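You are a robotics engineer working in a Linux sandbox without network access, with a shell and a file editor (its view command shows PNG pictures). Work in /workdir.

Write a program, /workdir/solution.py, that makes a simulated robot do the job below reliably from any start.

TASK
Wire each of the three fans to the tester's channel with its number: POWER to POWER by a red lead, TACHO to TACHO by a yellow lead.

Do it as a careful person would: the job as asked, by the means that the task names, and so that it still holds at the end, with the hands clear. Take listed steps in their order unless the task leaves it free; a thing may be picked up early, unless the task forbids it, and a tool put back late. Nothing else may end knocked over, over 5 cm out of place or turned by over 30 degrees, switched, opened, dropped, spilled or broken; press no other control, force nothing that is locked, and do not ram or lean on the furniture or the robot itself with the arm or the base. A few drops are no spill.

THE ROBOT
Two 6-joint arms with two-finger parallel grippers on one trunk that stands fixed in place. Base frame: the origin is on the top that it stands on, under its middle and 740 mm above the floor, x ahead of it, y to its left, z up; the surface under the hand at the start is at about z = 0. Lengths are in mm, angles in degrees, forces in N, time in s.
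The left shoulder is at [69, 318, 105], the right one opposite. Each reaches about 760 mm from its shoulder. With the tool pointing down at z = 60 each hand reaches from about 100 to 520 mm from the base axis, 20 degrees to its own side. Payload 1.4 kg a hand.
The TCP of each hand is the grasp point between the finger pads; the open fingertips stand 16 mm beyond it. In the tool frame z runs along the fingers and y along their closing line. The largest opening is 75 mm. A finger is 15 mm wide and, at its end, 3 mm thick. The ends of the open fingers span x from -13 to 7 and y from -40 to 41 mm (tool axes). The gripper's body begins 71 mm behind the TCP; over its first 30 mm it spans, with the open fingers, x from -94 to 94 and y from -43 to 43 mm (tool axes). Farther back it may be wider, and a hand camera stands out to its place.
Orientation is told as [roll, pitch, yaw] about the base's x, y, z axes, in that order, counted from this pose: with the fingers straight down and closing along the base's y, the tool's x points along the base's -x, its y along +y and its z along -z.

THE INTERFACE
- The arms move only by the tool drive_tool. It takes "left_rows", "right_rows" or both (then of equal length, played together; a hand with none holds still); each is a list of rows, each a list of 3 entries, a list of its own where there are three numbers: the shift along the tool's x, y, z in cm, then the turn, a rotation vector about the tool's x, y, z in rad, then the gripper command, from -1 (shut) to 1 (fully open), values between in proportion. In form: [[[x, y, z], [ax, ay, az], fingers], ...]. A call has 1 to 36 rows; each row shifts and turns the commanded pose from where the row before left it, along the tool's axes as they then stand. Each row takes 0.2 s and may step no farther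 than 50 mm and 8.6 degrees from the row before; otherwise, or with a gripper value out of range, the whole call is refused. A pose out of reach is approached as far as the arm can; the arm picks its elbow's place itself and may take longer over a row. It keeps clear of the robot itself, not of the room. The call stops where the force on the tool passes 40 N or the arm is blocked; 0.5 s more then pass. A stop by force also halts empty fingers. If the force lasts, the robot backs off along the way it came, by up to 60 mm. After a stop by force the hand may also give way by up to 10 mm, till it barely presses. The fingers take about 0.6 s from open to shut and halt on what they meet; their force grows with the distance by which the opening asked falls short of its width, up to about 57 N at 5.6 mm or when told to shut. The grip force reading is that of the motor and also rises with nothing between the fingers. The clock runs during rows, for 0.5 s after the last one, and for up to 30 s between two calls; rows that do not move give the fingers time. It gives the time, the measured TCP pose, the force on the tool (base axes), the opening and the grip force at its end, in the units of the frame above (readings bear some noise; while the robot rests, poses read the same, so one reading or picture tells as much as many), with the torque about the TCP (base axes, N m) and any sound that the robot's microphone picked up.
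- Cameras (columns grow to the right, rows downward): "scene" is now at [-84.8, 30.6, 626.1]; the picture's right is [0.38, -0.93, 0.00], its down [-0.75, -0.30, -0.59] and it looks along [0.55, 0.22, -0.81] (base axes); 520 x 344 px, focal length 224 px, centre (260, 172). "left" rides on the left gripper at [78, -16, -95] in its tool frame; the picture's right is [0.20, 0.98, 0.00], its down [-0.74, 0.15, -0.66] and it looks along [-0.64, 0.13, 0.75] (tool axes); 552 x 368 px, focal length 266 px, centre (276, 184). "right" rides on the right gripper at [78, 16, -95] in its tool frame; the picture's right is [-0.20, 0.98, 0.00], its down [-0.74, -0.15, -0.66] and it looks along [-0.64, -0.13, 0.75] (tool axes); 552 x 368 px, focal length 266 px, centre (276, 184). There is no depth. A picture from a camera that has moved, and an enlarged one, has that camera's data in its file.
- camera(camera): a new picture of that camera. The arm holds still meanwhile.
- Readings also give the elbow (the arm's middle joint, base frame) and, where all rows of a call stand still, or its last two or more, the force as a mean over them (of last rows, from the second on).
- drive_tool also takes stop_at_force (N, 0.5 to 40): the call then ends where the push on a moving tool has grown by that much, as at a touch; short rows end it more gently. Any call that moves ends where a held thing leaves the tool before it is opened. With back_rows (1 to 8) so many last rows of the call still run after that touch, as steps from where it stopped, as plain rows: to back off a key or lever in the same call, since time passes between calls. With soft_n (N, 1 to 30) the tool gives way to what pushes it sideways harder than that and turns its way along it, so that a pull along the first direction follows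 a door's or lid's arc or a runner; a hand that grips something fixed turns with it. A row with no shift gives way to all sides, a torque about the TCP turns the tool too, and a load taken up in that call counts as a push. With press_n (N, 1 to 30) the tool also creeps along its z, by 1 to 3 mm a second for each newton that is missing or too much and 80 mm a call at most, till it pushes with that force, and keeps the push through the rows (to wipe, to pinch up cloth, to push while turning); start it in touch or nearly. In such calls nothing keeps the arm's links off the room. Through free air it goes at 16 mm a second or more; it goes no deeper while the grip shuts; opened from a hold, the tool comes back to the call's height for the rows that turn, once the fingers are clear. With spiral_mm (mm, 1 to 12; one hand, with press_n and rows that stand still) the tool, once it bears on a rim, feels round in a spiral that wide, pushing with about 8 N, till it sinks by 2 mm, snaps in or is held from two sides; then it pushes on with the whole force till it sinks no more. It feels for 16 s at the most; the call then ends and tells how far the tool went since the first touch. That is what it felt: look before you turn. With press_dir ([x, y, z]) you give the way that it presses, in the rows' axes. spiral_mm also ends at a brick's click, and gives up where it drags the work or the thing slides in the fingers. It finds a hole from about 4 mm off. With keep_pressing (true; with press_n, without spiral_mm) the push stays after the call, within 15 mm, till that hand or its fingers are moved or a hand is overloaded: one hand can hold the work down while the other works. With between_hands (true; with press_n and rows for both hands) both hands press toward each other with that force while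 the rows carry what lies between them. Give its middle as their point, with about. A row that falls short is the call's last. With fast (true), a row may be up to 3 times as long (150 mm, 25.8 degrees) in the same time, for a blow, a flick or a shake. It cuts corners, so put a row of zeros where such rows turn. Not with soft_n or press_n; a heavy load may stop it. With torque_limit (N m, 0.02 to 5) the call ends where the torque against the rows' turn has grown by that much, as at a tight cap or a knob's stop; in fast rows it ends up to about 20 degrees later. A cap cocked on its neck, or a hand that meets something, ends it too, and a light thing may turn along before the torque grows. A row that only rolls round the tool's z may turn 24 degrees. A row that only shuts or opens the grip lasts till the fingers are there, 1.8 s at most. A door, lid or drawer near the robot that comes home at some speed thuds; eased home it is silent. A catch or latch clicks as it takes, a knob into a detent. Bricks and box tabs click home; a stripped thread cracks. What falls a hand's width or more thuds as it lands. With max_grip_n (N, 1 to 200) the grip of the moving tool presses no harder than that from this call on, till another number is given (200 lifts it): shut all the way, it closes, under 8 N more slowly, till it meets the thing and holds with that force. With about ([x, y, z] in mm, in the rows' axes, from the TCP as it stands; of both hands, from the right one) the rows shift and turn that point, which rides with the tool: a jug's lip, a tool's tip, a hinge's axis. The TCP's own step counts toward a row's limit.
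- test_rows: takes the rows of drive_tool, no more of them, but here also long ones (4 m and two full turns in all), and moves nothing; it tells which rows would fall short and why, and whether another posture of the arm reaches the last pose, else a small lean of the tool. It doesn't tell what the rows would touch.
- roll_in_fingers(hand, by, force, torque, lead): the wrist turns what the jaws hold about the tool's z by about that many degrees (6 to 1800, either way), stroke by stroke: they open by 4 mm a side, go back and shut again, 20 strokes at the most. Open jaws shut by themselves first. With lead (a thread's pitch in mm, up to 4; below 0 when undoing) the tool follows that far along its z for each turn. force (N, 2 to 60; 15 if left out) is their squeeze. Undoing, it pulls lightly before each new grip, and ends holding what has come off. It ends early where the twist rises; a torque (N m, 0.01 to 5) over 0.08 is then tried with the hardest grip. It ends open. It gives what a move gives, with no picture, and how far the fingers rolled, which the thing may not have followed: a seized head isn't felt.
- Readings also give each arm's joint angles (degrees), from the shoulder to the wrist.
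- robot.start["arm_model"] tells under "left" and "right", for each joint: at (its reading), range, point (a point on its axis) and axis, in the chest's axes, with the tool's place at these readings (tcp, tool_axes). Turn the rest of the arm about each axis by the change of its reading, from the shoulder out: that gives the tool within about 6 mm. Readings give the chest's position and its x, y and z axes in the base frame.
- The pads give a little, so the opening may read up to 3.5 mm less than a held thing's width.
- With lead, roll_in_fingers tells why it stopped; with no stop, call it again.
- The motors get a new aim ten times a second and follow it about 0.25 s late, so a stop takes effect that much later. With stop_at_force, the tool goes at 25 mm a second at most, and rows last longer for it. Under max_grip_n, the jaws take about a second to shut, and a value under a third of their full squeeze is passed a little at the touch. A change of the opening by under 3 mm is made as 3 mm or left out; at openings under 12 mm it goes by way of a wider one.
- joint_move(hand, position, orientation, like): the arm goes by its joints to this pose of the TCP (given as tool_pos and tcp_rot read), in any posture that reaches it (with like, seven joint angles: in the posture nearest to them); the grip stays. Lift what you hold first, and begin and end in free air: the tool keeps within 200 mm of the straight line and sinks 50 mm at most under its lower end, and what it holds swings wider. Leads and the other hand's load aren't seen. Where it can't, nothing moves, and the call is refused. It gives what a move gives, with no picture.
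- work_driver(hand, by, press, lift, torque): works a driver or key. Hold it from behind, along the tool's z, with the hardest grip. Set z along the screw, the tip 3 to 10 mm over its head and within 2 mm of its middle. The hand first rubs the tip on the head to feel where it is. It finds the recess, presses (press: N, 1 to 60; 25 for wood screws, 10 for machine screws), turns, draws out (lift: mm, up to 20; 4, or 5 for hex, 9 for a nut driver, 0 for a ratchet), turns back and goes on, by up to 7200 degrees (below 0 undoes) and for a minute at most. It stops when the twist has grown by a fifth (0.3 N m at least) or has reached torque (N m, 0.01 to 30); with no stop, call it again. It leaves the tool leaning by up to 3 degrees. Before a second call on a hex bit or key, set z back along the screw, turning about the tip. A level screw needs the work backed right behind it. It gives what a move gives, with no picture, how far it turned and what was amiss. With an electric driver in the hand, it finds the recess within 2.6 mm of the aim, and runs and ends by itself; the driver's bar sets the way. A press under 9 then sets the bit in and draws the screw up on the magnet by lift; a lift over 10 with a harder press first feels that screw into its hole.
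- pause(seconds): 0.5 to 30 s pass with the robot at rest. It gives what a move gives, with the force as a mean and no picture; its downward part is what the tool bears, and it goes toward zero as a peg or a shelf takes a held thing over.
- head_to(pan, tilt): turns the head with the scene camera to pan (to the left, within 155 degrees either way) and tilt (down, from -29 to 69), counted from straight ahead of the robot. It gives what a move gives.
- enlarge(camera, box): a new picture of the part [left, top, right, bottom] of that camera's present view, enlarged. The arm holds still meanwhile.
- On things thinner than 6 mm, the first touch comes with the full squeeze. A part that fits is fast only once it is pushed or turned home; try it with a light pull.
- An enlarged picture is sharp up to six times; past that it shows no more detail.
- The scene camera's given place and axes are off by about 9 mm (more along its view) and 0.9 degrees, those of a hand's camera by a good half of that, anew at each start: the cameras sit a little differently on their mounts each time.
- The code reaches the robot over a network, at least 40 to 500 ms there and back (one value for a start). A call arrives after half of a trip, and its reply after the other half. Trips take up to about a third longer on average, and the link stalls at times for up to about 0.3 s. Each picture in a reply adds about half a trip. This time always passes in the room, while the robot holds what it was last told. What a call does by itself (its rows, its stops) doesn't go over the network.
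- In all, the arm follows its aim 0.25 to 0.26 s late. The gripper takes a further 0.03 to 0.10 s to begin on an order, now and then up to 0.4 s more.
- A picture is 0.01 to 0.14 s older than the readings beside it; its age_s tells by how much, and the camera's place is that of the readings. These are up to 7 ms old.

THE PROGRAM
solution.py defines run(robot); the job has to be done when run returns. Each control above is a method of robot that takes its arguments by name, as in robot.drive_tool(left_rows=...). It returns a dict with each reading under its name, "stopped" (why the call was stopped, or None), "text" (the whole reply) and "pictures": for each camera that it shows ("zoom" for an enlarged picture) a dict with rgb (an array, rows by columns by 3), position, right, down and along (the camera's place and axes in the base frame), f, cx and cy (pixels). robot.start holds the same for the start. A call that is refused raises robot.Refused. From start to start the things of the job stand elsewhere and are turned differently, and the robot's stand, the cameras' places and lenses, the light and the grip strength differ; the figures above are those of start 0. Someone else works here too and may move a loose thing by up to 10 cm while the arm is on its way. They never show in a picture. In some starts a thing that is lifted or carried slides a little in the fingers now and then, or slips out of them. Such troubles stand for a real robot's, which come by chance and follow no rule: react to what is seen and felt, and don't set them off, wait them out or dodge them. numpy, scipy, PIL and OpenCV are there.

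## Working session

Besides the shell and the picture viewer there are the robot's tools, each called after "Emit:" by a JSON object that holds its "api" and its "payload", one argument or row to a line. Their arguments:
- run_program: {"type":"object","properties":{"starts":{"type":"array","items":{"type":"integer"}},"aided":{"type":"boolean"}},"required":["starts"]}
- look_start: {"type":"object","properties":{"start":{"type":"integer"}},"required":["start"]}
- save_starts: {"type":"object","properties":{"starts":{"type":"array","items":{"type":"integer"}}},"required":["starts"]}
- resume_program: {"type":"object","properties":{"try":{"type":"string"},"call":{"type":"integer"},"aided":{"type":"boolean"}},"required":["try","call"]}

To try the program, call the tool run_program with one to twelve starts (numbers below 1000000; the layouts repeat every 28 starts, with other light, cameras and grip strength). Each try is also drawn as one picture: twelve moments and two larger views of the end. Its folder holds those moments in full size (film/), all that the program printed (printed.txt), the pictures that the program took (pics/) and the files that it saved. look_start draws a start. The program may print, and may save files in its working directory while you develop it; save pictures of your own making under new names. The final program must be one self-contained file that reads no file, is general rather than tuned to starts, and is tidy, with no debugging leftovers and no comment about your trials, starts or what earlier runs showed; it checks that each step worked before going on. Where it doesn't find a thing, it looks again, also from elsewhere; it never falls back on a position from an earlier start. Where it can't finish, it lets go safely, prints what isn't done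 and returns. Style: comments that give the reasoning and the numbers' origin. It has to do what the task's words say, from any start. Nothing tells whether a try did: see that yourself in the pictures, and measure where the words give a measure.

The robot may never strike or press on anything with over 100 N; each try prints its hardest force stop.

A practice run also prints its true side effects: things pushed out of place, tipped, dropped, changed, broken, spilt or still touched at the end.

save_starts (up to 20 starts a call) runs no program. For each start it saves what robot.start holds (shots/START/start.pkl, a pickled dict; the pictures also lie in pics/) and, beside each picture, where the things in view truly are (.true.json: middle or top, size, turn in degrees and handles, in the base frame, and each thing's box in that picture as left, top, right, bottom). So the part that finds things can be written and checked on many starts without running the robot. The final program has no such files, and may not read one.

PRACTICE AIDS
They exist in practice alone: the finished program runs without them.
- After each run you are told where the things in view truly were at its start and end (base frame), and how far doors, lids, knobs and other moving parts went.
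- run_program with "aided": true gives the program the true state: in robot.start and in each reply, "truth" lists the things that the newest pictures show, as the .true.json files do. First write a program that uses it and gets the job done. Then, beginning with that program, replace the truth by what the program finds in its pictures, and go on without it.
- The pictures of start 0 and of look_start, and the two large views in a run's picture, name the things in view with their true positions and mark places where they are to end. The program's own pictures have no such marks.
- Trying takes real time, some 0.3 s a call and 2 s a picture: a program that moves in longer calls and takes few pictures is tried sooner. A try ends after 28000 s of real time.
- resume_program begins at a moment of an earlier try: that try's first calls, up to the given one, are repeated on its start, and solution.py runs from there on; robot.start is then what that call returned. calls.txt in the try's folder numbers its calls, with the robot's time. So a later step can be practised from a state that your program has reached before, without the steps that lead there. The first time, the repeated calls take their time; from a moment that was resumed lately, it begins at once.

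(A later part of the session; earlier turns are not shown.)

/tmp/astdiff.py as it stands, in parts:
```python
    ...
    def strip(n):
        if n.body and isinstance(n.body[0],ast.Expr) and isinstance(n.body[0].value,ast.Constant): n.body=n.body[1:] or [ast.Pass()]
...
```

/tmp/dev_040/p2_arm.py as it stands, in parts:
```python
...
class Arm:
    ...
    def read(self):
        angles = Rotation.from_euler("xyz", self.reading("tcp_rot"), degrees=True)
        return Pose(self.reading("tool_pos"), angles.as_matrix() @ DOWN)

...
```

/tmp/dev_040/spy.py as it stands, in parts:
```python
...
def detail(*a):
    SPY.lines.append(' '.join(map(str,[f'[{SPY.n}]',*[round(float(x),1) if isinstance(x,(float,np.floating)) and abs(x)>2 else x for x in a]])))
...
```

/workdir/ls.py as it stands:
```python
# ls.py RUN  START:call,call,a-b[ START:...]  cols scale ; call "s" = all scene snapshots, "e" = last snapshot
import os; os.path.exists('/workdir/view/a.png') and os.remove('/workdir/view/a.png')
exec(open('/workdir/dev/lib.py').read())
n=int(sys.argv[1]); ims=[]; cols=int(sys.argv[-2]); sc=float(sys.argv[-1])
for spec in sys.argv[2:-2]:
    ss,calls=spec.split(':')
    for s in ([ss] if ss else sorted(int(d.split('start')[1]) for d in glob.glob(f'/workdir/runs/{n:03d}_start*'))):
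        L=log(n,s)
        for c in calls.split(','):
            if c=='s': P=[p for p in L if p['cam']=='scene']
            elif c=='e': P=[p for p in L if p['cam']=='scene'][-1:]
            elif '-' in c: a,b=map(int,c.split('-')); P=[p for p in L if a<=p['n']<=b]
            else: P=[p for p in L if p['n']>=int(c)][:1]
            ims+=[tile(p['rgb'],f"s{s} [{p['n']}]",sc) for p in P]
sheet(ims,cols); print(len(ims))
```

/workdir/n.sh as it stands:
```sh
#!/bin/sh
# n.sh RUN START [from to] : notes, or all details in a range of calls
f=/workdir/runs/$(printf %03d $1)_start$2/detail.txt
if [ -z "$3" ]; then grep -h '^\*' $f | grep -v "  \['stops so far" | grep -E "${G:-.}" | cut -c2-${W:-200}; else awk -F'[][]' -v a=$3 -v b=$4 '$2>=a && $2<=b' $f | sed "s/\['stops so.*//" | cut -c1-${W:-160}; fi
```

View /workdir/view/a.png

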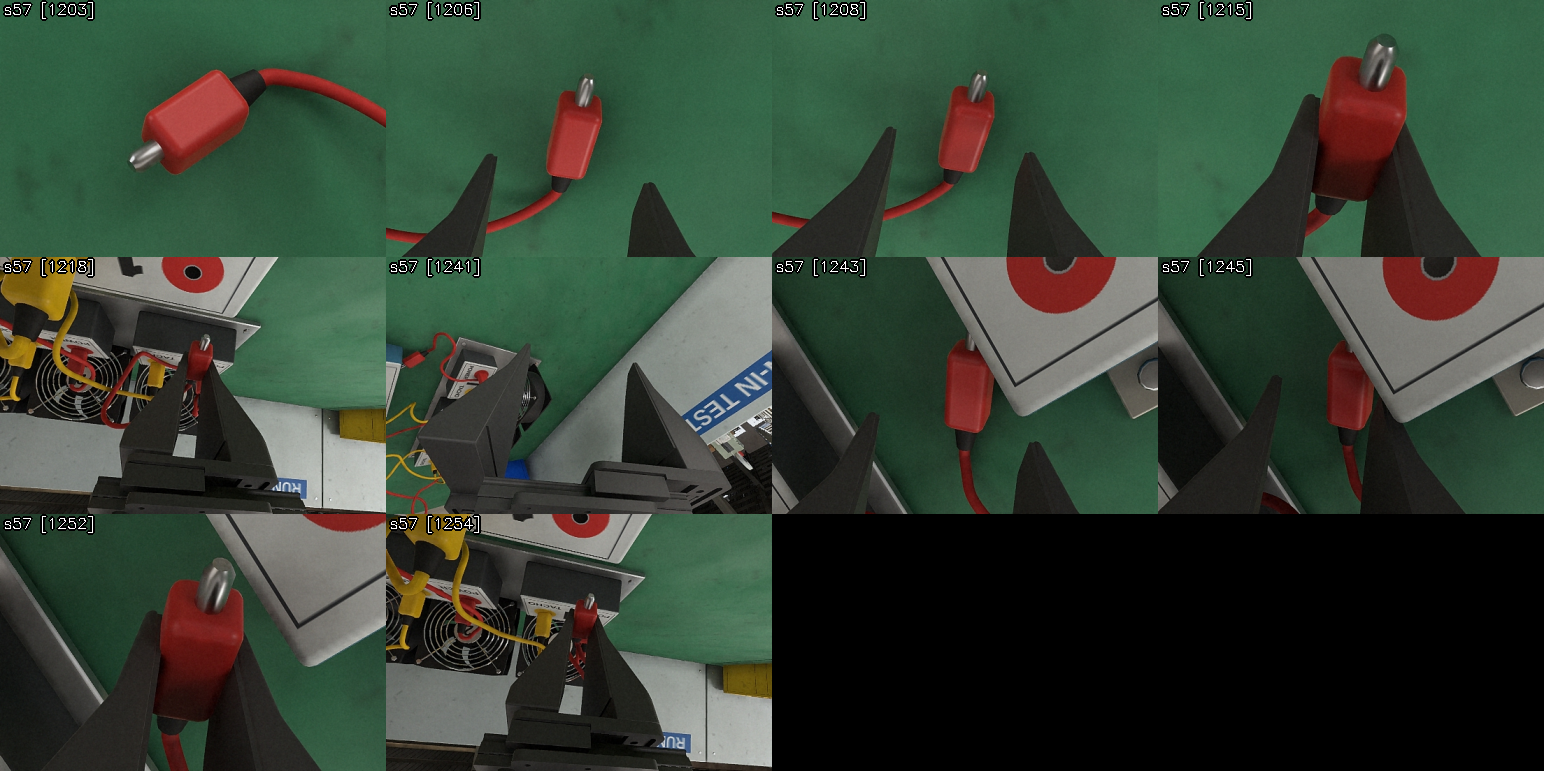

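```bash
cd /workdir; cat > /tmp/su.py <<'E'
import glob,re,sys
rows=[]
for d in sorted(glob.glob('/workdir/runs/0*_start*')):
    r=int(d.split('/')[-1][:3])
    if r<28: continue
    try: L=open(d+'/detail.txt').read().split('\n')
    except: continue
    last=None; cur=None
    for l in L:
        m=re.search(r'\] hold \[([^\]]*)\] (-?\d+) ([\d.]+)',l)
        if m and cur is None: last=([float(x) for x in m[1].split()],int(m[2]),float(m[3]))
        if "'max_grip_n': 2}" in l: cur=(last,l.split(']')[0].strip('*['))
        if cur:
            if 'push y' in l:
                rows.append((cur[0][1],cur[0][0],'ok',l.split('->')[1].strip(),r,d.split('start')[1],cur[1])); cur=None
                m=re.search(r'-> \[([^\]]*)\] (-?\d+)',l); last=([float(x) for x in m[1].split()],int(m[2]),1)
            elif 'TROUBLE' in l:
                rows.append((cur[0][1],cur[0][0],'FAIL',l[-50:],r,d.split('start')[1],cur[1])); cur=None
import collections
for lo in range(35,115,5):
    R=[x for x in rows if lo<=x[0]<lo+5]
    print(lo,len(R),sum(x[2]=='FAIL' for x in R))
for x in sorted(rows):
    if x[0]>=92 or x[2]=='FAIL': print(x)
E
python3 /tmp/su.py
```

```text
35 1 0
40 10 0
45 5 0
50 3 2
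55 25 1
60 115 2
65 39 2
70 86 1
75 75 1
80 148 2
85 65 5
90 177 3
95 18 1
100 57 5
105 2 1
110 3 2
(-156, [-33.1, -0.7, 28.5], 'FAIL', ' TROUBLE lost sight of the red plug in the fingers', 39, '38', '860')
(-69, [-2.9, -0.6, -21.3], 'FAIL', ' TROUBLE lost sight of the red plug in the fingers', 39, '38', '539')
(-29, [9.7, -0.1, 10.0], 'FAIL', ' TROUBLE lost sight of the red plug in the fingers', 39, '38', '449')
(-19, [15.5, 0.0, 17.8], 'FAIL', ' TROUBLE lost sight of the red plug in the fingers', 39, '38', '906')
(-15, [16.1, -0.3, -1.9], 'FAIL', 'OUBLE lost sight of the yellow plug in the fingers', 39, '38', '816')
(-15, [16.1, 0.8, -3.7], 'FAIL', 'OUBLE lost sight of the yellow plug in the fingers', 39, '38', '632')
(14, [39.0, 0.8, 12.0], 'FAIL', 'OUBLE lost sight of the yellow plug in the fingers', 39, '38', '711')
(53, [14.1, 0.2, 23.4], 'FAIL', 'OUBLE lost sight of the yellow plug in the fingers', 34, '16', '985')
(53, [25.0, 0.4, -2.2], 'FAIL', ' TROUBLE lost sight of the red plug in the fingers', 39, '38', '46')
(59, [24.3, 0.2, -0.5], 'FAIL', 'OUBLE lost sight of the yellow plug in the fingers', 39, '38', '1141')
(60, [14.9, -0.1, 24.0], 'FAIL', ' TROUBLE lost sight of the red plug in the fingers', 34, '25', '657')
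(64, [14.8, -0.4, 25.7], 'FAIL', ' TROUBLE lost sight of the red plug in the fingers', 34, '25', '759')
(65, [14.0, -0.6, 21.6], 'FAIL', '1020] TROUBLE the yellow plug has left the fingers', 34, '25', '1015')
(68, [14.9, -0.1, 17.3], 'FAIL', 'OUBLE lost sight of the yellow plug in the fingers', 34, '25', '421')
(73, [15.2, -0.1, 16.0], 'FAIL', '*[259] TROUBLE the arm was stopped', 28, '17', '253')
(76, [16.1, 0.1, 18.9], 'FAIL', '*[632] TROUBLE the arm was stopped', 43, '57', '627')
(81, [16.1, -0.1, 14.7], 'FAIL', '*[692] TROUBLE the arm was stopped', 28, '17', '688')
(83, [18.1, -0.3, 12.7], 'FAIL', '*[785] TROUBLE the arm was stopped', 38, '42', '780')
(86, [26.7, 0.1, -2.0], 'FAIL', 'OUBLE lost sight of the yellow plug in the fingers', 39, '38', '314')
(87, [6.0, 0.0, 10.0], 'FAIL', 'OUBLE lost sight of the yellow plug in the fingers', 34, '25', '357')
(87, [19.0, 0.3, 10.1], 'FAIL', '*[1252] TROUBLE the arm was stopped', 38, '46', '1247')
(89, [15.0, -1.1, 18.7], 'FAIL', '*[847] TROUBLE the arm was stopped', 34, '25', '843')
(89, [18.6, -0.3, 9.1], 'FAIL', '*[928] TROUBLE the arm was stopped', 34, '25', '924')
(92, [13.9, -0.0, 7.9], 'ok', '[-3.  0. 24.] 32', 38, '42', '809')
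(92, [15.0, -0.1, 8.1], 'ok', '[-5.  0. 27.] 23', 30, '20', '170')
(92, [15.1, 0.5, 11.8], 'ok', '[-3.  0. 31.] 19', 43, '50', '43')
(92, [15.6, 0.2, 8.6], 'ok', '[-4.  0. 28.] 31', 38, '40', '293')
(92, [15.6, 0.2, 11.4], 'ok', '[-3.  0. 31.] 20', 43, '29', '37')
(92, [15.8, 0.0, 8.2], 'ok', '[-3. -0. 26.] 32', 34, '22', '515')
(92, [16.1, 0.3, 8.7], 'ok', '[-5.  0. 28.] 22', 39, '29', '185')
(92, [16.3, -0.3, 8.3], 'ok', '[-3.  0. 27.] 28', 43, '51', '499')
(92, [16.3, 0.3, 9.1], 'ok', '[-3.  0. 28.] 28', 34, '27', '504')
(92, [16.4, 0.1, 8.2], 'ok', '[-4.  0. 28.] 23', 38, '40', '201')
(92, [16.5, 0.0, 9.1], 'ok', '[-5.  0. 30.] 26', 34, '12', '187')
(92, [16.7, -0.2, 8.1], 'ok', '[-3. -0. 28.] 31', 38, '37', '302')
(92, [16.8, -0.2, 8.0], 'ok', '[-6.  0. 31.] 25', 43, '48', '214')
(92, [16.8, -0.1, 8.0], 'ok', '[-5.  0. 29.] 23', 34, '20', '180')
(92, [16.8, 0.0, 8.5], 'ok', '[-5.  0. 28.] 22', 39, '34', '186')
(92, [17.0, -0.2, 8.3], 'ok', '[-5.  0. 28.] 23', 39, '47', '184')
(92, [17.0, -0.1, 9.3], 'ok', '[-4.  0. 28.] 29', 34, '5', '292')
(92, [17.1, 0.0, 7.8], 'ok', '[-3.  0. 28.] 24', 39, '34', '307')
(92, [17.1, 0.1, 8.8], 'ok', '[-5.  0. 31.] 23', 38, '46', '365')
(92, [17.2, 0.0, 8.7], 'ok', '[-3.  0. 29.] 25', 43, '72', '522')
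(92, [17.3, 0.1, 8.7], 'ok', '[-4. -0. 29.] 21', 38, '54', '184')
(92, [17.4, 0.1, 8.6], 'ok', '[-3. -0. 30.] 15', 38, '54', '369')
(92, [17.4, 0.3, 8.0], 'ok', '[-4.  0. 31.] 15', 38, '40', '348')
(92, [17.5, 0.2, 8.2], 'ok', '[-5.  0. 29.] 24', 43, '60', '185')
(92, [17.7, -0.0, 8.2], 'ok', '[-4.  0. 28.] 27', 34, '16', '814')
(92, [17.7, 0.1, 7.8], 'ok', '[-5.  0. 29.] 23', 38, '42', '306')
(92, [17.9, 0.3, 8.4], 'ok', '[-5. -0. 30.] 22', 43, '50', '199')
(92, [18.4, -0.0, 8.3], 'ok', '[-4.  0. 32.] 12', 43, '38', '358')
(92, [18.4, 0.1, 8.5], 'ok', '[-5. -0. 33.] 17', 43, '72', '138')
(92, [19.8, 0.0, 10.6], 'ok', '[-4. -0. 33.] 18', 30, '7', '222')
(92, [21.1, 0.8, 6.1], 'ok', '[-4.  0. 32.] 16', 34, '16', '135')
(92, [24.5, 0.9, 0.5], 'FAIL', ' TROUBLE lost sight of the red plug in the fingers', 39, '38', '984')
(93, [15.5, 0.3, 7.8], 'ok', '[-3. -0. 27.] 31', 43, '50', '495')
(93, [16.4, 0.3, 8.1], 'ok', '[-4. -0. 32.] 15', 43, '50', '345')
(93, [16.5, -0.0, 10.5], 'ok', '[-5. -0. 32.] 20', 28, '9', '680')
(93, [17.1, -0.1, 8.7], 'ok', '[-3. -0. 30.] 22', 39, '35', '248')
(93, [18.3, -0.2, 7.7], 'ok', '[-6. -0. 33.] 22', 43, '72', '736')
(93, [19.1, -0.1, 13.7], 'ok', '[-4. -0. 36.] 18', 34, '5', '242')
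(93, [20.6, -0.7, 4.0], 'FAIL', ' TROUBLE lost sight of the red plug in the fingers', 34, '25', '701')
(94, [12.5, -0.0, 16.6], 'ok', '[-6.  0. 32.] 27', 34, '27', '640')
(94, [15.7, 0.1, 9.1], 'ok', '[-6. -0. 30.] 26', 28, '8', '657')
(94, [16.5, 0.1, 8.0], 'FAIL', 'OUBLE lost sight of the yellow plug in the fingers', 34, '25', '303')
(94, [16.6, -0.0, 15.3], 'ok', '[-6.  0. 35.] 22', 38, '53', '208')
(94, [17.2, 0.0, 13.0], 'ok', '[-4. -0. 33.] 23', 38, '33', '245')
(94, [17.4, 0.2, 7.8], 'ok', '[-3.  0. 29.] 29', 39, '30', '522')
(94, [17.8, -0.1, 4.5], 'ok', '[-4. -0. 27.] 28', 30, '18', '79')
(94, [18.5, -0.1, 8.8], 'ok', '[-4. -0. 33.] 13', 39, '31', '242')
(94, [19.3, 0.3, 2.5], 'ok', '[-5. -0. 32.] 21', 28, '17', '715')
(94, [21.1, 0.7, 5.6], 'ok', '[-4.  0. 33.] 16', 30, '16', '128')
(95, [19.4, -0.2, 6.7], 'ok', '[-3. -0. 32.] 13', 43, '29', '586')
(96, [16.5, 0.1, 7.0], 'ok', '[-4.  0. 31.] 16', 39, '30', '343')
(96, [16.5, 0.5, 8.5], 'ok', '[-4. -0. 31.] 20', 34, '16', '234')
(96, [19.0, 0.3, 5.5], 'ok', '[-3.  0. 31.] 26', 28, '9', '142')
(96, [22.1, 0.8, 1.1], 'ok', '[-2. -0. 29.] 23', 38, '42', '734')
(97, [3.0, 0.0, 12.0], 'FAIL', 'OUBLE lost sight of the yellow plug in the fingers', 34, '25', '476')
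(97, [14.5, 0.1, 6.6], 'ok', '[-4.  0. 25.] 34', 34, '20', '84')
(97, [17.5, -0.1, 8.2], 'ok', '[ 7.  0. 14.] 86', 37, '4', '250')
(97, [21.4, 0.7, 2.6], 'ok', '[-4. -0. 32.] 14', 38, '45', '349')
(98, [15.5, -0.1, 7.8], 'ok', '[-3. -0. 31.] 24', 30, '7', '36')
(98, [17.3, -0.0, 8.8], 'ok', '[-3.  0. 33.] 14', 34, '21', '36')
(99, [14.2, -0.0, 7.2], 'ok', '[-5. -0. 29.] 22', 38, '33', '151')
(99, [15.3, -0.1, 6.5], 'ok', '[-4.  0. 27.] 32', 37, '7', '113')
(99, [15.3, -0.0, 8.2], 'ok', '[-4. -0. 30.] 20', 30, '11', '512')
(99, [17.3, 0.0, 8.0], 'ok', '[-4. -0. 34.] 17', 43, '65', '356')
(99, [17.9, 0.2, 6.0], 'ok', '[-6. -0. 32.] 24', 38, '37', '674')
(99, [18.0, 0.2, 6.7], 'ok', '[-3. -0. 31.] 27', 43, '65', '635')
(99, [18.5, 0.0, 5.7], 'ok', '[-4. -0. 31.] 29', 34, '23', '285')
(100, [13.0, -0.0, 7.5], 'ok', '[-4.  0. 22.] 41', 28, '6', '267')
(100, [13.1, 0.1, 7.2], 'ok', '[-6.  0. 25.] 30', 28, '9', '728')
(100, [14.2, -0.1, 6.9], 'ok', '[-4. -0. 25.] 29', 30, '1', '578')
(100, [14.3, 0.3, 6.6], 'FAIL', '*[1262] TROUBLE the arm was stopped', 43, '57', '1256')
(100, [15.1, 0.2, 6.4], 'ok', '[-5.  0. 27.] 28', 38, '44', '612')
(100, [15.3, -0.1, 6.6], 'ok', '[-3.  0. 25.] 29', 28, '9', '629')
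(100, [15.5, 0.2, 7.9], 'ok', '[-7.  0. 28.] 31', 30, '7', '555')
(100, [16.2, 0.2, 6.3], 'ok', '[-6. -0. 30.] 28', 39, '31', '293')
(100, [16.4, 0.0, 7.2], 'ok', '[-5. -0. 32.] 19', 38, '37', '353')
(100, [16.5, 0.0, 6.0], 'ok', '[ 1.  0. 26.] 37', 43, '60', '610')
(100, [16.5, 0.2, 7.9], 'FAIL', ' TROUBLE lost sight of the red plug in the fingers', 34, '25', '589')
(100, [16.6, 0.3, 6.5], 'ok', '[-7.  0. 30.] 29', 43, '48', '684')
(100, [17.1, 0.1, 7.6], 'ok', '[-3. -0. 33.] 21', 39, '47', '427')
(100, [17.1, 0.1, 10.0], 'FAIL', '*[599] TROUBLE the arm was stopped', 38, '36', '595')
(100, [17.3, -0.1, 7.7], 'ok', '[-3. -0. 31.] 22', 34, '22', '464')
(100, [17.6, 0.3, 6.3], 'ok', '[-5. -0. 31.] 24', 34, '16', '913')
(100, [18.2, 0.1, 6.2], 'ok', '[-4.  0. 30.] 19', 39, '39', '607')
(100, [18.3, -0.2, 10.8], 'ok', '[-5.  0. 34.] 19', 34, '4', '564')
(100, [19.1, -0.1, 4.9], 'ok', '[-5. -0. 32.] 24', 39, '74', '628')
(100, [19.5, -0.0, 7.6], 'ok', '[-4.  0. 34.] 19', 28, '10', '421')
(100, [19.5, 0.1, 9.6], 'ok', '[-4.  0. 34.] 17', 43, '55', '449')
(100, [20.4, -0.1, 6.6], 'ok', '[-4. -0. 34.] 15', 30, '11', '421')
(101, [15.5, -0.1, 6.1], 'ok', '[-6.  0. 29.] 28', 34, '20', '613')
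(101, [16.1, -0.1, 6.2], 'ok', '[-3.  0. 28.] 27', 34, '20', '229')
(101, [16.2, 0.1, 5.7], 'ok', '[-5.  0. 29.] 21', 38, '53', '809')
(101, [17.2, 0.1, 6.4], 'ok', '[-4.  0. 30.] 27', 43, '55', '90')
(101, [17.2, 0.1, 6.5], 'ok', '[-3.  0. 31.] 22', 39, '39', '435')
(101, [17.6, -0.0, 7.2], 'ok', '[10.  0. 13.] 89', 37, '4', '373')
(101, [18.0, 0.1, 6.5], 'ok', '[-4. -0. 32.] 17', 38, '36', '718')
(101, [18.1, 0.2, 4.0], 'ok', '[-3.  0. 28.] 26', 39, '39', '90')
(101, [18.2, -0.2, 7.5], 'ok', '[-3. -0. 32.] 20', 43, '29', '452')
(101, [18.3, -0.0, 6.3], 'ok', '[-4. -0. 32.] 18', 39, '74', '449')
(101, [18.4, -0.1, 6.6], 'ok', '[-5. -0. 34.] 16', 43, '48', '639')
(101, [18.4, -0.1, 6.8], 'ok', '[-4. -0. 33.] 16', 34, '20', '569')
(101, [18.6, -0.0, 4.7], 'ok', '[-4. -0. 32.] 18', 30, '18', '418')
(101, [18.7, 0.4, 5.8], 'ok', '[10.  0. 13.] 87', 37, '4', '460')
(101, [19.4, 0.1, 7.1], 'ok', '[-3.  0. 33.] 21', 30, '1', '445')
(101, [22.7, 0.4, 1.8], 'ok', '[-4. -0. 34.] 16', 36, '9', '38')
(102, [15.7, -0.2, 2.7], 'FAIL', '*[1337] TROUBLE the arm was stopped', 43, '57', '1330')
(102, [15.7, 0.0, 6.7], 'ok', '[-6. -0. 30.] 29', 43, '64', '638')
(102, [16.4, 0.3, 6.9], 'ok', '[-2.  0.  7.] 113', 37, '4', '339')
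(102, [17.3, -0.1, 5.9], 'ok', '[-3. -0. 31.] 23', 43, '57', '908')
(102, [18.4, 0.4, 7.5], 'ok', '[-4.  0. 35.] 16', 39, '29', '433')
(102, [19.1, 0.2, 5.3], 'ok', '[-4.  0. 33.] 17', 34, '18', '458')
(103, [16.3, 0.1, 5.9], 'ok', '[-3.  0. 29.] 23', 38, '53', '515')
(103, [16.7, -0.1, 6.5], 'ok', '[-4. -0. 30.] 25', 43, '48', '261')
(103, [17.0, 0.2, 6.0], 'ok', '[-3.  0. 29.] 27', 38, '46', '903')
(103, [17.2, -0.0, 5.5], 'ok', '[-5.  0. 31.] 23', 38, '54', '659')
(103, [17.3, 0.3, 6.5], 'ok', '[-3. -0. 31.] 22', 43, '50', '443')
(103, [17.4, -0.1, 6.4], 'ok', '[-4. -0. 33.] 18', 30, '15', '307')
(103, [17.7, 0.4, 7.2], 'ok', '[-3.  0. 31.] 22', 34, '27', '453')
(103, [17.8, 0.5, 9.6], 'ok', '[-6. -0. 36.] 24', 38, '45', '643')
(103, [18.3, -0.2, 5.6], 'ok', '[-3.  0. 32.] 22', 30, '20', '215')
(103, [19.5, -0.3, 9.7], 'ok', '[-4. -0. 35.] 21', 38, '54', '475')
(103, [19.7, -0.5, 11.1], 'ok', '[-4. -0. 37.] 22', 34, '26', '431')
(104, [17.1, 0.0, 9.7], 'ok', '[-3. -0. 32.] 25', 28, '2', '420')
(104, [17.3, 0.1, 2.4], 'FAIL', '*[1232] TROUBLE the arm was stopped', 43, '57', '1221')
(105, [20.4, 0.8, 12.2], 'ok', '[-4.  0. 38.] 20', 28, '6', '222')
(109, [3.0, 0.0, 5.0], 'FAIL', 'OUBLE lost sight of the yellow plug in the fingers', 34, '25', '550')
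(110, [15.0, -0.2, -1.6], 'FAIL', '*[1070] TROUBLE the arm was stopped', 34, '16', '1065')
(110, [22.2, 0.5, -1.2], 'ok', '[-4.  0. 34.] 18', 28, '9', '445')
(113, [26.0, 0.6, -8.8], 'FAIL', 'OUBLE lost sight of the yellow plug in the fingers', 39, '38', '587')
(127, [24.3, 0.3, -12.0], 'FAIL', ' TROUBLE lost sight of the red plug in the fingers', 39, '38', '147')
(132, [22.8, 0.5, -9.0], 'FAIL', 'OUBLE lost sight of the yellow plug in the fingers', 39, '38', '216')
(141, [28.6, 0.6, -21.9], 'FAIL', 'OUBLE lost sight of the yellow plug in the fingers', 39, '38', '373')
(171, [7.4, -0.4, -0.6], 'ok', '[-5. -0. 38.] 19', 43, '65', '587')
```

```bash
cd /workdir; for d in runs/038_start* runs/039_start* runs/043_start*; do s=${d##*start}; r=${d:5:3}; [ "$r$s" = "03938" ] && continue; [ "$r$s" = "04357" ] && continue; echo "== $r $s $(tail -n 3 $d/detail.txt | grep -o 't[0-9]*\.' | tail -1)"; grep -h '^\*' $d/detail.txt | grep -E "TROUBLE|pop|False|hang free|unplugged|thud" | grep -v "stops so far" | cut -c2-150; done 2>&1 | head -230
```

```text
== 038 32 t1405.
[288] insert ('fan', 1, 'red') yaw 0 tip [ 0.6  0.2 -2.3] 0.6 0 -> [ 1.5  0.4 -5.3] False
[397] insert ('fan', 2, 'yellow') yaw 0 tip [-0.4 -0.1 -0.8] 0.5 0 -> [  0.7   0.1 -10.7] False
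[633] insert ('fan', 3, 'yellow') yaw 0 tip [ 0.3 -0.1 -2.5] 0.5 0 -> [  1.2   0.1 -10.8] False
== 038 33 t1262.
[124] TROUBLE the yellow plug isn't where it was seen
[540] TROUBLE missed the yellow cord
[608] insert ('fan', 3, 'yellow') yaw 0 tip [ 0.7  0.1 -3.5] 0.4 0 -> [  1.6  -0.3 -11.8] False
== 038 36 t1593.
[599] TROUBLE the arm was stopped
== 038 37 t1318.
[271] insert ('fan', 1, 'red') yaw 0 tip [ 0.4 -0.1 -1. ] 0.1 0 -> [ 1.2 -0.4 -6.4] False
[399] TROUBLE missed the yellow plug
[424] TROUBLE missed the yellow plug
[436] drive r t806.5 [136. -27. 111.] yaw -0 tilt 20 F[0.6, -0.7, -1.8] w13.0   ['heard=pop']
[436] unplugged ('fan', 2, 'yellow') 13.0
[647] insert ('fan', 3, 'yellow') yaw -10 tip [ 0.8 -0.3 -3.1] 0.1 0 -> [  1.2  -0.5 -10.6] False
== 038 40 t1464.
[373] insert ('fan', 2, 'yellow') yaw 0 tip [ 0.2  0.  -2.7] 0.2 0 -> [  0.4   0.  -10.1] False
== 038 42 t2490.
[49] TROUBLE missed the red plug
[174] insert ('fan', 2, 'red') yaw 0 tip [-0.4  0.  -0.2] 0.1 0 -> [ 0.4  0.3 -4.6] False
[342] TROUBLE the arm was stopped on its way
[386] TROUBLE missed the red plug
[472] insert ('fan', 1, 'red') yaw -30 tip [0.3 0.7 0.2] 0.1 0 -> [14.6  3.2  3. ] False
[504] TROUBLE the red plug isn't where it was seen
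[567] insert ('fan', 1, 'red') yaw 10 tip [ 1.2 -0.1 -0. ] 0.2 0 -> [ 2.1  2.1 -3.8] False
[570] rocked False
[612] insert ('fan', 1, 'red') yaw 10 tip [-0.3 -0.2 -1.4] 0.9 0 -> [ 6.7  0.6 -1.6] False
[662] insert ('fan', 1, 'red') yaw 10 tip [-0.1 -0.6  0.1] 0.3 0 -> [ 8.   1.2 -2. ] False
[785] TROUBLE the arm was stopped
== 038 44 t1284.
[217] insert ('tester', 1, 'yellow') yaw -10 tip [ 0.6  0.3 -1.2] 0.1 0 -> [  1.3  -0.3 -10.7] False
[379] insert ('fan', 2, 'yellow') yaw 0 tip [ 1.1 -0.1 -3.5] 0.4 0 -> [  1.5  -0.1 -10.5] False
== 038 45 t1434.
[372] insert ('fan', 2, 'yellow') yaw 0 tip [ 0.1 -0.9 -0.2] 0.3 0 -> [  0.7  -0.2 -10.3] False
[547] TROUBLE missed the yellow cord
[563] TROUBLE missed the yellow cord
[668] insert ('fan', 3, 'yellow') yaw 10 tip [ 1.   0.8 -1.1] 0.3 0 -> [  0.3  -0.  -10. ] False
== 038 46 t2800.
[88] TROUBLE missed the red plug
[225] TROUBLE missed the red plug
[398] TROUBLE the red plug isn't where it was seen
[415] TROUBLE can't find a loose end of the red lead
[434] TROUBLE can't find a loose end of the red lead
[453] TROUBLE can't find a loose end of the red lead
[472] TROUBLE can't find a loose end of the red lead
[491] TROUBLE can't find a loose end of the red lead
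[510] TROUBLE can't find a loose end of the red lead
[616] TROUBLE the arm was stopped
[629] TROUBLE the yellow plug isn't where it was seen
[642] drive l t1388.0 [135. -25. 108.] yaw 0 tilt 19 F[0.1, 0.5, -1.8] w13.1   ['heard=pop']
[642] unplugged ('fan', 2, 'yellow') 13.1
[680] TROUBLE missed the yellow plug
[716] drive l t1554.7 [135. -26. 107.] yaw -0 tilt 19 F[0.2, 0.2, -2.0] w13.1   ['heard=pop']
[716] unplugged ('fan', 2, 'yellow') 13.1
[762] TROUBLE the yellow plug isn't where it was seen
[775] drive l t1692.6 [135. -25. 110.] yaw 0 tilt 19 F[0.8, -0.5, -1.0] w13.1   ['heard=pop']
[775] unplugged ('fan', 2, 'yellow') 13.1
[820] TROUBLE the yellow plug isn't where it was seen
[833] drive l t1827.6 [136. -26. 109.] yaw -0 tilt 19 F[-0.9, 0.5, -1.4] w13.1   ['heard=pop']
[833] unplugged ('fan', 2, 'yellow') 13.1
[953] TROUBLE missed the red plug
[973] TROUBLE missed the red plug
[985] drive l t2142.3 [135. 162. 112.] yaw -10 tilt 20 F[-0.1, 0.5, -1.7] w13.1   ['heard=pop']
[985] unplugged ('fan', 1, 'red') 13.1
[1219] TROUBLE the yellow plug isn't where it was seen
[1252] TROUBLE the arm was stopped
[1273] drive l t2776.8 [134. -26. 108.] yaw -0 tilt 19 F[0.2, -0.8, -1.7] w13.1   ['heard=pop']
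[1273] unplugged ('fan', 2, 'yellow') 13.1
== 038 49 t1519.
[234] TROUBLE the red plug isn't where it was seen
[250] TROUBLE missed the red plug
== 038 53 t1999.
[172] insert ('fan', 2, 'yellow') yaw 0 tip [ 0.6 -0.8 -0.6] 0.1 0 -> [  1.6  -0.1 -10.9] False
[244] TROUBLE the yellow plug isn't where it was seen
[261] TROUBLE can't find a loose end of the yellow lead
[278] TROUBLE can't find a loose end of the yellow lead
[295] TROUBLE can't find a loose end of the yellow lead
[312] TROUBLE can't find a loose end of the yellow lead
[329] TROUBLE can't find a loose end of the yellow lead
[346] TROUBLE can't find a loose end of the yellow lead
[359] TROUBLE missed the red cord
[636] insert ('fan', 1, 'yellow') yaw 0 tip [ 0.1 -0.4 -1.6] 0.1 0 -> [  0.4   0.  -11.4] False
[638] rocked False
[833] insert ('tester', 3, 'yellow') yaw 20 tip [ 0.9 -0.4 -1.2] 0.3 0 -> [ 0.3  0.3 -8.9] False
[836] rocked False
== 038 54 t1359.
[631] insert ('fan', 3, 'yellow') yaw 10 tip [0.3 0.4 0.4] 0.3 0 -> [ 0.4  0.2 -9.9] False
== 039 28 t1372.
[167] insert ('fan', 1, 'yellow') yaw 10 tip [ 0.6 -0.8  0.1] 0.3 0 -> [  1.1   0.4 -10.9] False
[390] insert ('fan', 2, 'yellow') yaw 0 tip [ 1.   0.3 -0.3] 0.3 0 -> [  1.    0.2 -10.3] False
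[615] insert ('fan', 3, 'yellow') yaw 20 tip [-0.3  0.2 -1.5] 0.5 0 -> [ 0.3 -0.3 -9.9] False
== 039 29 
[529] TROUBLE no clear way for the arm
[532] drive r t952.7 [-131. -396.  369.] yaw 44 tilt 65 F[0.0, 0.8, -0.9] w29.8   ['heard=thud, thud']
[532] TROUBLE no clear way for the arm
[534] TROUBLE no clear way for the arm
[536] TROUBLE no clear way for the arm
[538] TROUBLE no clear way for the arm
[540] TROUBLE no clear way for the arm
[542] TROUBLE no clear way for the arm
[544] TROUBLE outside no clear way for the arm
[544] TROUBLE outside no clear way for the arm
[544] TROUBLE outside no clear way for the arm
[544] TROUBLE outside no clear way for the arm
[544] TROUBLE outside no clear way for the arm
[544] TROUBLE outside no clear way for the arm
[544] TROUBLE outside no clear way for the arm
[544] TROUBLE outside no clear way for the arm
[544] TROUBLE outside no clear way for the arm
[544] TROUBLE outside no clear way for the arm
[544] TROUBLE outside no clear way for the arm
[544] TROUBLE outside no clear way for the arm
[544] TROUBLE outside no clear way for the arm
[544] TROUBLE outside no clear way for the arm
== 039 30 t1375.
[628] insert ('fan', 3, 'yellow') yaw 0 tip [-0.1 -0.3 -1.8] 0.2 0 -> [  0.6   0.  -11.1] False
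== 039 31 t1380.
[17] TROUBLE outside the arm was stopped on its way
[263] insert ('fan', 3, 'yellow') yaw 0 tip [ 0.8 -0.3 -3.2] 0.9 0 -> [  1.3  -0.1 -11.4] False
[587] TROUBLE the red plug isn't where it was seen
[648] TROUBLE the red plug isn't where it was seen
== 039 34 t1293.
== 039 35 t1226.
[590] insert ('fan', 3, 'yellow') yaw 0 tip [ 0.2 -0.1 -0.5] 0.2 0 -> [  1.7  -0.5 -10.7] False
== 039 39 t1201.
== 039 41 t1674.
[578] TROUBLE missed the yellow plug
[597] TROUBLE missed the yellow plug
[618] TROUBLE missed the yellow cord
[677] insert ('fan', 3, 'yellow') yaw -50 tip [-0.4 -0.8 -1.3] 0.4 0 -> [  1.   -1.  -10.5] False
[702] insert ('fan', 3, 'yellow') yaw 0 tip [ 0.1  0.2 -2.7] 0.2 0 -> [  0.4  -0.  -10. ] False
[774] drive l t1519.1 [ 135. -161.  108.] yaw -0 tilt 19 F[0.6, -0.4, -0.6] w13.0   ['heard=pop']
[774] unplugged ('fan', 3, 'yellow') 13.0
== 039 43 t1494.
[543] TROUBLE missed the yellow cord
== 039 47 t1300.
[350] insert ('fan', 2, 'yellow') yaw 0 tip [ 0.   0.3 -2.1] 0.3 0 -> [  0.7  -0.1 -10.4] False
[572] insert ('fan', 3, 'yellow') yaw -30 tip [ 0.8 -0.6 -0.4] 0.4 0 -> [  1.3  -0.6 -11. ] False
== 039 74 t1237.
== 043 29 t1229.
== 043 38 t1336.
[619] insert ('fan', 3, 'yellow') yaw 20 tip [ 0.7  0.5 -3.1] 0.5 0 -> [  1.    0.5 -11. ] False
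== 043 48 t1345.
[87] TROUBLE missed the red plug
[543] insert ('fan', 3, 'red') yaw 60 tip [ 0.1  0.2 -1.8] 0.3 0 -> [ 0.4  0.2 -7.2] False
== 043 50 t1409.
== 043 51 t1257.
[159] insert ('fan', 1, 'yellow') yaw 20 tip [ 0.8  0.2 -2.4] 0.5 0 -> [  1.8   0.6 -11.6] False
[367] insert ('fan', 2, 'yellow') yaw 0 tip [ 1.   0.1 -3.5] 0.1 0 -> [  2.3  -0.1 -10.3] False
== 043 52 t1278.
[162] insert ('fan', 1, 'yellow') yaw 0 tip [-0.2 -0.7 -0.9] 0.1 0 -> [  2.2   0.1 -10.5] False
[368] insert ('fan', 2, 'yellow') yaw 0 tip [ 0.4  0.  -2.8] 0.2 0 -> [  0.5   0.  -10.2] False
== 043 55 t1610.
[359] insert ('fan', 2, 'yellow') yaw 0 tip [ 0.5  0.2 -2.6] 0.2 0 -> [  1.6  -0.3 -10.1] False
[630] insert ('fan', 3, 'yellow') yaw 20 tip [-0.1 -0.5 -0.1] 0.4 0 -> [ 0.9 -0.3 -9.7] False
== 043 60 t1227.
== 043 64 t1512.
[613] TROUBLE missed the yellow cord
[660] insert ('fan', 3, 'yellow') yaw 10 tip [ 0.1  0.2 -1.4] 0.3 0 -> [ -0.1  -0.  -10. ] False
== 043 65 t1466.
[409] TROUBLE missed the yellow plug
== 043 72 t1417.
[166] insert ('fan', 1, 'yellow') yaw 20 tip [-0.5  0.6 -1.2] 0.3 0 -> [  1.2   0.3 -10.8] False
[380] insert ('fan', 2, 'yellow') yaw 0 tip [-0.3  0.5  0.3] 0.2 0 -> [  2.4  -0.3 -11.3] False
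[447] insert ('tester', 2, 'yellow') yaw 0 tip [ 0.4 -0.  -3. ] 0.1 0 -> [  2.6  -0.2 -12.1] False
[604] insert ('fan', 3, 'yellow') yaw 0 tip [ 1.1 -1.   0.3] 0.4 0 -> [-3.6  2.1  1.3] False
[634] insert ('fan', 3, 'yellow') yaw 0 tip [ 1.4 -1.6  0.9] 0.2 0 -> [-0.3 -0.4  2.3] False
[678] insert ('fan', 3, 'yellow') yaw 0 tip [ 1.6 -1.  -0. ] 0.2 0 -> [-1.9  1.6  1.4] False
[709] insert ('fan', 3, 'yellow') yaw 20 tip [ 0.2 -0.5 -2. ] 0.3 0 -> [  0.8   0.1 -10.1] False
```

```bash
cd /workdir; python3 ls.py 43 57:1297-1338,1375-1392 4 0.7;  W=150 ./n.sh 43 57 1316 1338;  W=150 ./n.sh 43 57 1379 1420
```

```text
16
[1316] relocate r(57,291,11)@113/s-21r-0q92
*[1316] grasp r(57,291,11)@113/s-21r-0q92 yaw -69 tilt/lean [-11.   9.]
[1317] drive l t2648.0 [ 56. 283.  39.] yaw -69 tilt -11 F[1.8, 0.7, -1.1] w38.8   
[1318] relocate r(58,291,11)@113/s-21r-0q92
[1319] drive l t2649.8 [ 60. 286.  39.] yaw -69 tilt -11 F[0.2, -0.9, 0.5] w29.9   
[1320] drive l t2651.1 [ 57. 287.  35.] yaw -69 tilt -11 F[-1.1, -0.8, 0.4] w29.9   
[1321] drive l t2653.2 [ 59. 287.  18.] yaw -69 tilt -11 F[0.0, -1.6, 4.2] w29.9   
[1321] descended [-0.3 -0.8 -1.1 -0.1 -0.1 -0. ]
[1322] drive l t2655.3 [ 59. 287.  17.] yaw -69 tilt -11 F[-0.5, 1.1, 5.6] w13.6 {'max_grip_n': 20}  
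[1323] drive l t2657.0 [ 56. 286.  24.] yaw -69 tilt -11 F[-0.1, 0.5, -1.8] w13.6   
[1324] drive l t2658.9 [ 58. 286.  55.] yaw -69 tilt -11 F[3.8, 0.2, -1.1] w13.6   
[1325] hold [15.7 -0.2  2.7] 102 0.93
[1326] drive l t2667.2 [ 55. 231.  72.] yaw -0 tilt 37 F[0.8, 0.4, 1.5] w13.6   
[1327] drive l t2670.1 [ 57. 140.  72.] yaw -0 tilt 38 F[1.2, 0.4, 0.2] w13.6   
[1328] orient True
[1329] drive l t2672.9 [ 50. 140.  39.] yaw 0 tilt 38 F[-0.3, 0.2, 1.1] w13.6   
[1330] drive l t2674.3 [ 50. 140.  38.] yaw 0 tilt 38 F[0.3, -0.8, -0.8] w13.9 {'max_grip_n': 2}  
[1331] drive l t2676.2 [ 47. 141.  44.] yaw -0 tilt 39 F[2.9, -0.9, 0.4] w13.9   
[1332] drive l t2679.1 [ 37. 141.  61.] yaw -0 tilt 37 F[2.3, -0.7, -0.9] w13.9   
[1333] drive l t2681.2 [ 36. 140.  62.] yaw -0 tilt 36 F[3.0, 1.2, -1.0] w13.9   
[1334] drive l t2683.1 [ 35. 141.  61.] yaw -0 tilt 36 F[5.4, -0.2, 1.4] w13.9   
[1335] drive l t2686.0 [ 38. 140.  47.] yaw 0 tilt 16 F[3.2, -0.2, 0.9] w13.9   
[1336] drive l t2688.3 [ 30. 140.  49.] yaw 0 tilt 14 F[5.4, -0.3, -4.5] w13.6   
*[1337] drive l t2690.7 [ 32. 141.  50.] yaw 0 tilt -7 F[-1.0, -0.5, 0.1] w0.0  stopped in row 9 (left hand): the held thing left the tool; the comman
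*[1337] TROUBLE the arm was stopped
*[1337] EXC 
[1379] relocate r(29,266,11)@118/s-1r-30q92
*[1379] grasp r(29,266,11)@118/s-1r-30q92 yaw -77 tilt/lean [ -6. -20.]
[1380] drive l t2772.0 [ 36. 262.  39.] yaw -77 tilt -6 F[1.5, -0.6, 0.1] w40.1   
[1381] relocate r(30,266,11)@118/s-1r-31q92
[1382] drive l t2773.9 [ 34. 262.  38.] yaw -77 tilt -6 F[1.7, 0.4, 0.4] w29.9   
[1383] drive l t2775.2 [ 36. 264.  38.] yaw -77 tilt -6 F[1.1, 0.8, -0.2] w29.9   
[1384] drive l t2777.3 [ 35. 264.  21.] yaw -77 tilt -6 F[1.2, -0.7, 1.7] w29.9   
[1384] descended [ 0.1 -0.6 -1.2 -0.4  0.5 -0. ]
[1385] drive l t2779.3 [ 35. 265.  20.] yaw -77 tilt -6 F[5.4, 1.0, 1.0] w13.6 {'max_grip_n': 20}  
[1386] drive l t2781.0 [ 34. 264.  30.] yaw -77 tilt -6 F[0.4, -0.8, -0.4] w13.6   
[1387] drive l t2782.9 [ 35. 263.  60.] yaw -77 tilt -6 F[0.9, 1.3, -0.6] w13.6   
[1388] hold [16.6  0.1 11.3] 85 0.9
[1389] drive l t2791.2 [ 49. 231.  80.] yaw -2 tilt 36 F[1.1, 0.3, 0.7] w13.6   
[1390] drive l t2793.3 [ 50. 230.  82.] yaw -0 tilt 37 F[1.3, 0.2, 0.1] w13.6   
[1391] drive l t2796.2 [ 50. 140.  83.] yaw -0 tilt 38 F[2.2, 1.5, 1.4] w13.6   
[1392] orient True
[1393] drive l t2799.1 [ 46. 139.  49.] yaw 0 tilt 38 F[-0.5, -0.7, 1.1] w13.6   
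[1394] drive l t2800.5 [ 46. 139.  48.] yaw 0 tilt 38 F[-1.2, -0.2, 0.0] w13.9 {'max_grip_n': 2}  
```

View /workdir/view/a.png

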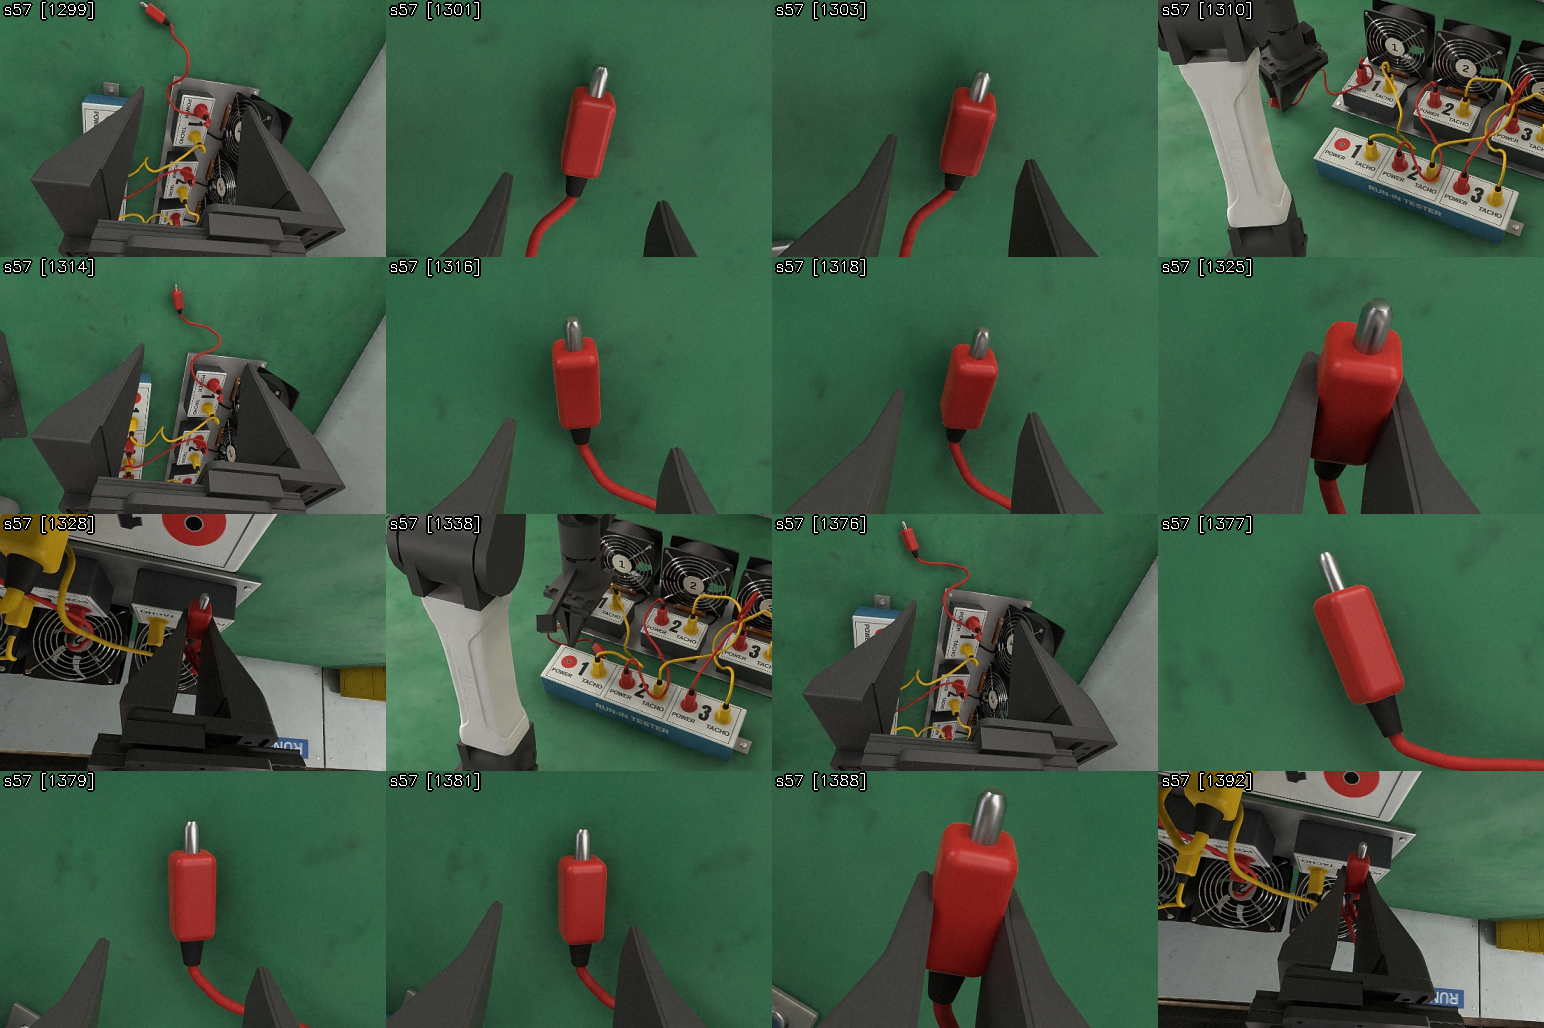

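```bash
cd /workdir; python3 ls.py 43 57:126-129,155-178 4 0.7;  W=150 ./n.sh 43 57 120 160 | grep -v orient; grep -n "^17[3-7]" runs/043_start57/calls.txt | cut -c1-300
```

```text
12
[120] set in [ 0.4 -1.  -0.5]
[121] drive l t244.5 [-13.  27.  66.] yaw -0 tilt 26 F[-2.0, 0.2, -0.4] w12.9 {'press_n': 25, 'spiral_mm': 4} stopped in row 10 (left hand): it sank a
*[122] insert ('tester', 2, 'red') yaw 0 tip [ 0.4 -1.  -0.5] 0.1 0 -> [  0.6  -0.1 -10.1] True
[123] drive l t245.8 [-13.  27.  65.] yaw -1 tilt 26 F[0.1, 0.7, -0.2] w25.8   
[124] drive l t249.3 [-58.  26. 131.] yaw -1 tilt 25 F[0.3, 1.1, -0.7] w25.8   
[126] joint l t250.7 [-58.  26. 135.] yaw -1 tilt 26 F[1.3, -0.1, 1.3] w25.8 {'hand': 'left', 'position': [220.14766529118796, 220.7400709992516, 138.
[127] drive l t258.8 [102. 247.  60.] yaw 88 tilt -20 F[-4.0, -2.4, -0.6] w40.1   
[128] drive l t260.1 [101. 247.  60.] yaw 88 tilt -20 F[1.0, 1.6, 0.5] w40.1   
[129] relocate y(97,233,7)@-93q100
*[129] grasp y(97,233,7)@-93q100 yaw 87 tilt/lean [-19.  -0.]
[130] drive l t262.6 [ 96. 243.  36.] yaw 88 tilt -20 F[1.4, 2.3, 0.4] w40.1   
[131] relocate y(97,233,7)@-93q100
[132] drive l t264.3 [ 96. 239.  34.] yaw 87 tilt -19 F[0.7, 0.5, -0.5] w29.9   
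[133] drive l t265.6 [ 97. 238.  34.] yaw 87 tilt -19 F[-1.0, 0.0, 0.0] w29.9   
[134] drive l t267.7 [100. 241.  17.] yaw 87 tilt -19 F[0.2, 1.1, 3.7] w30.3   
[134] descended [-2.4 -1.6 -2.7 -0.3  0.7 -0. ]
[135] drive l t269.8 [ 98. 240.  17.] yaw 87 tilt -19 F[-5.3, -3.7, 2.1] w13.6 {'max_grip_n': 20}  
[136] drive l t271.5 [ 98. 239.  21.] yaw 87 tilt -20 F[0.0, 0.8, -1.2] w13.6   
[137] drive l t273.4 [ 98. 239.  50.] yaw 87 tilt -20 F[0.2, 0.0, -0.5] w13.6   
[138] hold [17.1 -0.2 16.8] 70 1.0
*[138] draw out to [ 15. 326.   7.] 120 60
[139] drive l t281.7 [ 56. 256. 365.] yaw 29 tilt 54 F[1.8, -1.2, -2.2] w13.6   
[140] drive l t283.1 [ 55. 255. 368.] yaw 29 tilt 54 F[1.0, 0.6, 0.2] w13.6   
[141] drive l t286.7 [-44. 337. 369.] yaw 53 tilt 54 F[0.8, 0.8, 0.5] w13.6   
[142] drive l t291.8 [-37. 321. 220.] yaw 50 tilt 45 F[0.4, 0.4, 1.0] w13.6   
[143] hold [17.2 -0.3 16.7] 70 0.9
[144] drive l t297.4 [ 50. 142.  93.] yaw 0 tilt 35 F[-1.1, 0.0, 0.6] w13.6   
[146] drive l t300.4 [ 45. 140.  58.] yaw 0 tilt 35 F[-0.3, -0.3, 0.8] w13.6   
[147] drive l t301.9 [ 44. 140.  57.] yaw -0 tilt 35 F[-0.4, 2.2, -0.3] w13.9 {'max_grip_n': 2}  
[148] drive l t304.4 [ 38. 140.  58.] yaw -0 tilt 34 F[2.3, 0.3, -0.5] w13.9   
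[149] drive l t306.3 [ 33. 140.  60.] yaw -0 tilt 33 F[0.6, -1.6, -1.2] w13.9   
[150] drive l t309.0 [ 33. 141.  54.] yaw 0 tilt 15 F[0.2, 0.1, -0.9] w13.9   
[151] drive l t311.9 [ 33. 140.  50.] yaw 0 tilt -6 F[1.1, -0.2, 0.2] w13.9   
[152] drive l t313.6 [ 32. 140.  51.] yaw 0 tilt -7 F[3.4, -0.3, -1.7] w13.9   
[153] drive l t315.3 [ 33. 140.  53.] yaw 0 tilt -7 F[3.4, 0.1, -2.2] w13.9   
[154] drive l t316.7 [ 32. 140.  53.] yaw 0 tilt -7 F[4.0, -1.2, -3.2] w12.9 {'max_grip_n': 60}  
[155] drive l t321.4 [ 54. 140.  97.] yaw -0 tilt 19 F[1.0, -0.8, 0.7] w12.9   
[156] hold [-2.6 -0.  32.1] 16 0.99
*[156] push y 140.0 p0 70 tilt -7 [0. 3. 0.] [ 27. -10.  -6.] -> [-3. -0. 32.] 16
[157] drive l t322.8 [ 54. 140.  97.] yaw -0 tilt 19 F[1.3, -0.1, 0.7] w12.9 {'max_grip_n': 60}  
[158] drive l t325.7 [128. 106. 118.] yaw 19 tilt 16 F[-2.0, 0.2, -1.8] w12.9   
[160] drive l t328.0 [129. 105. 104.] yaw 20 tilt 16 F[1.2, 0.5, -0.6] w12.9   
173:173 341.2 s drive_tool
174:174 344.7 s drive_tool
175:175 345.9 s joint_move
176:176 353.3 s drive_tool
177:177 353.5 s camera
```

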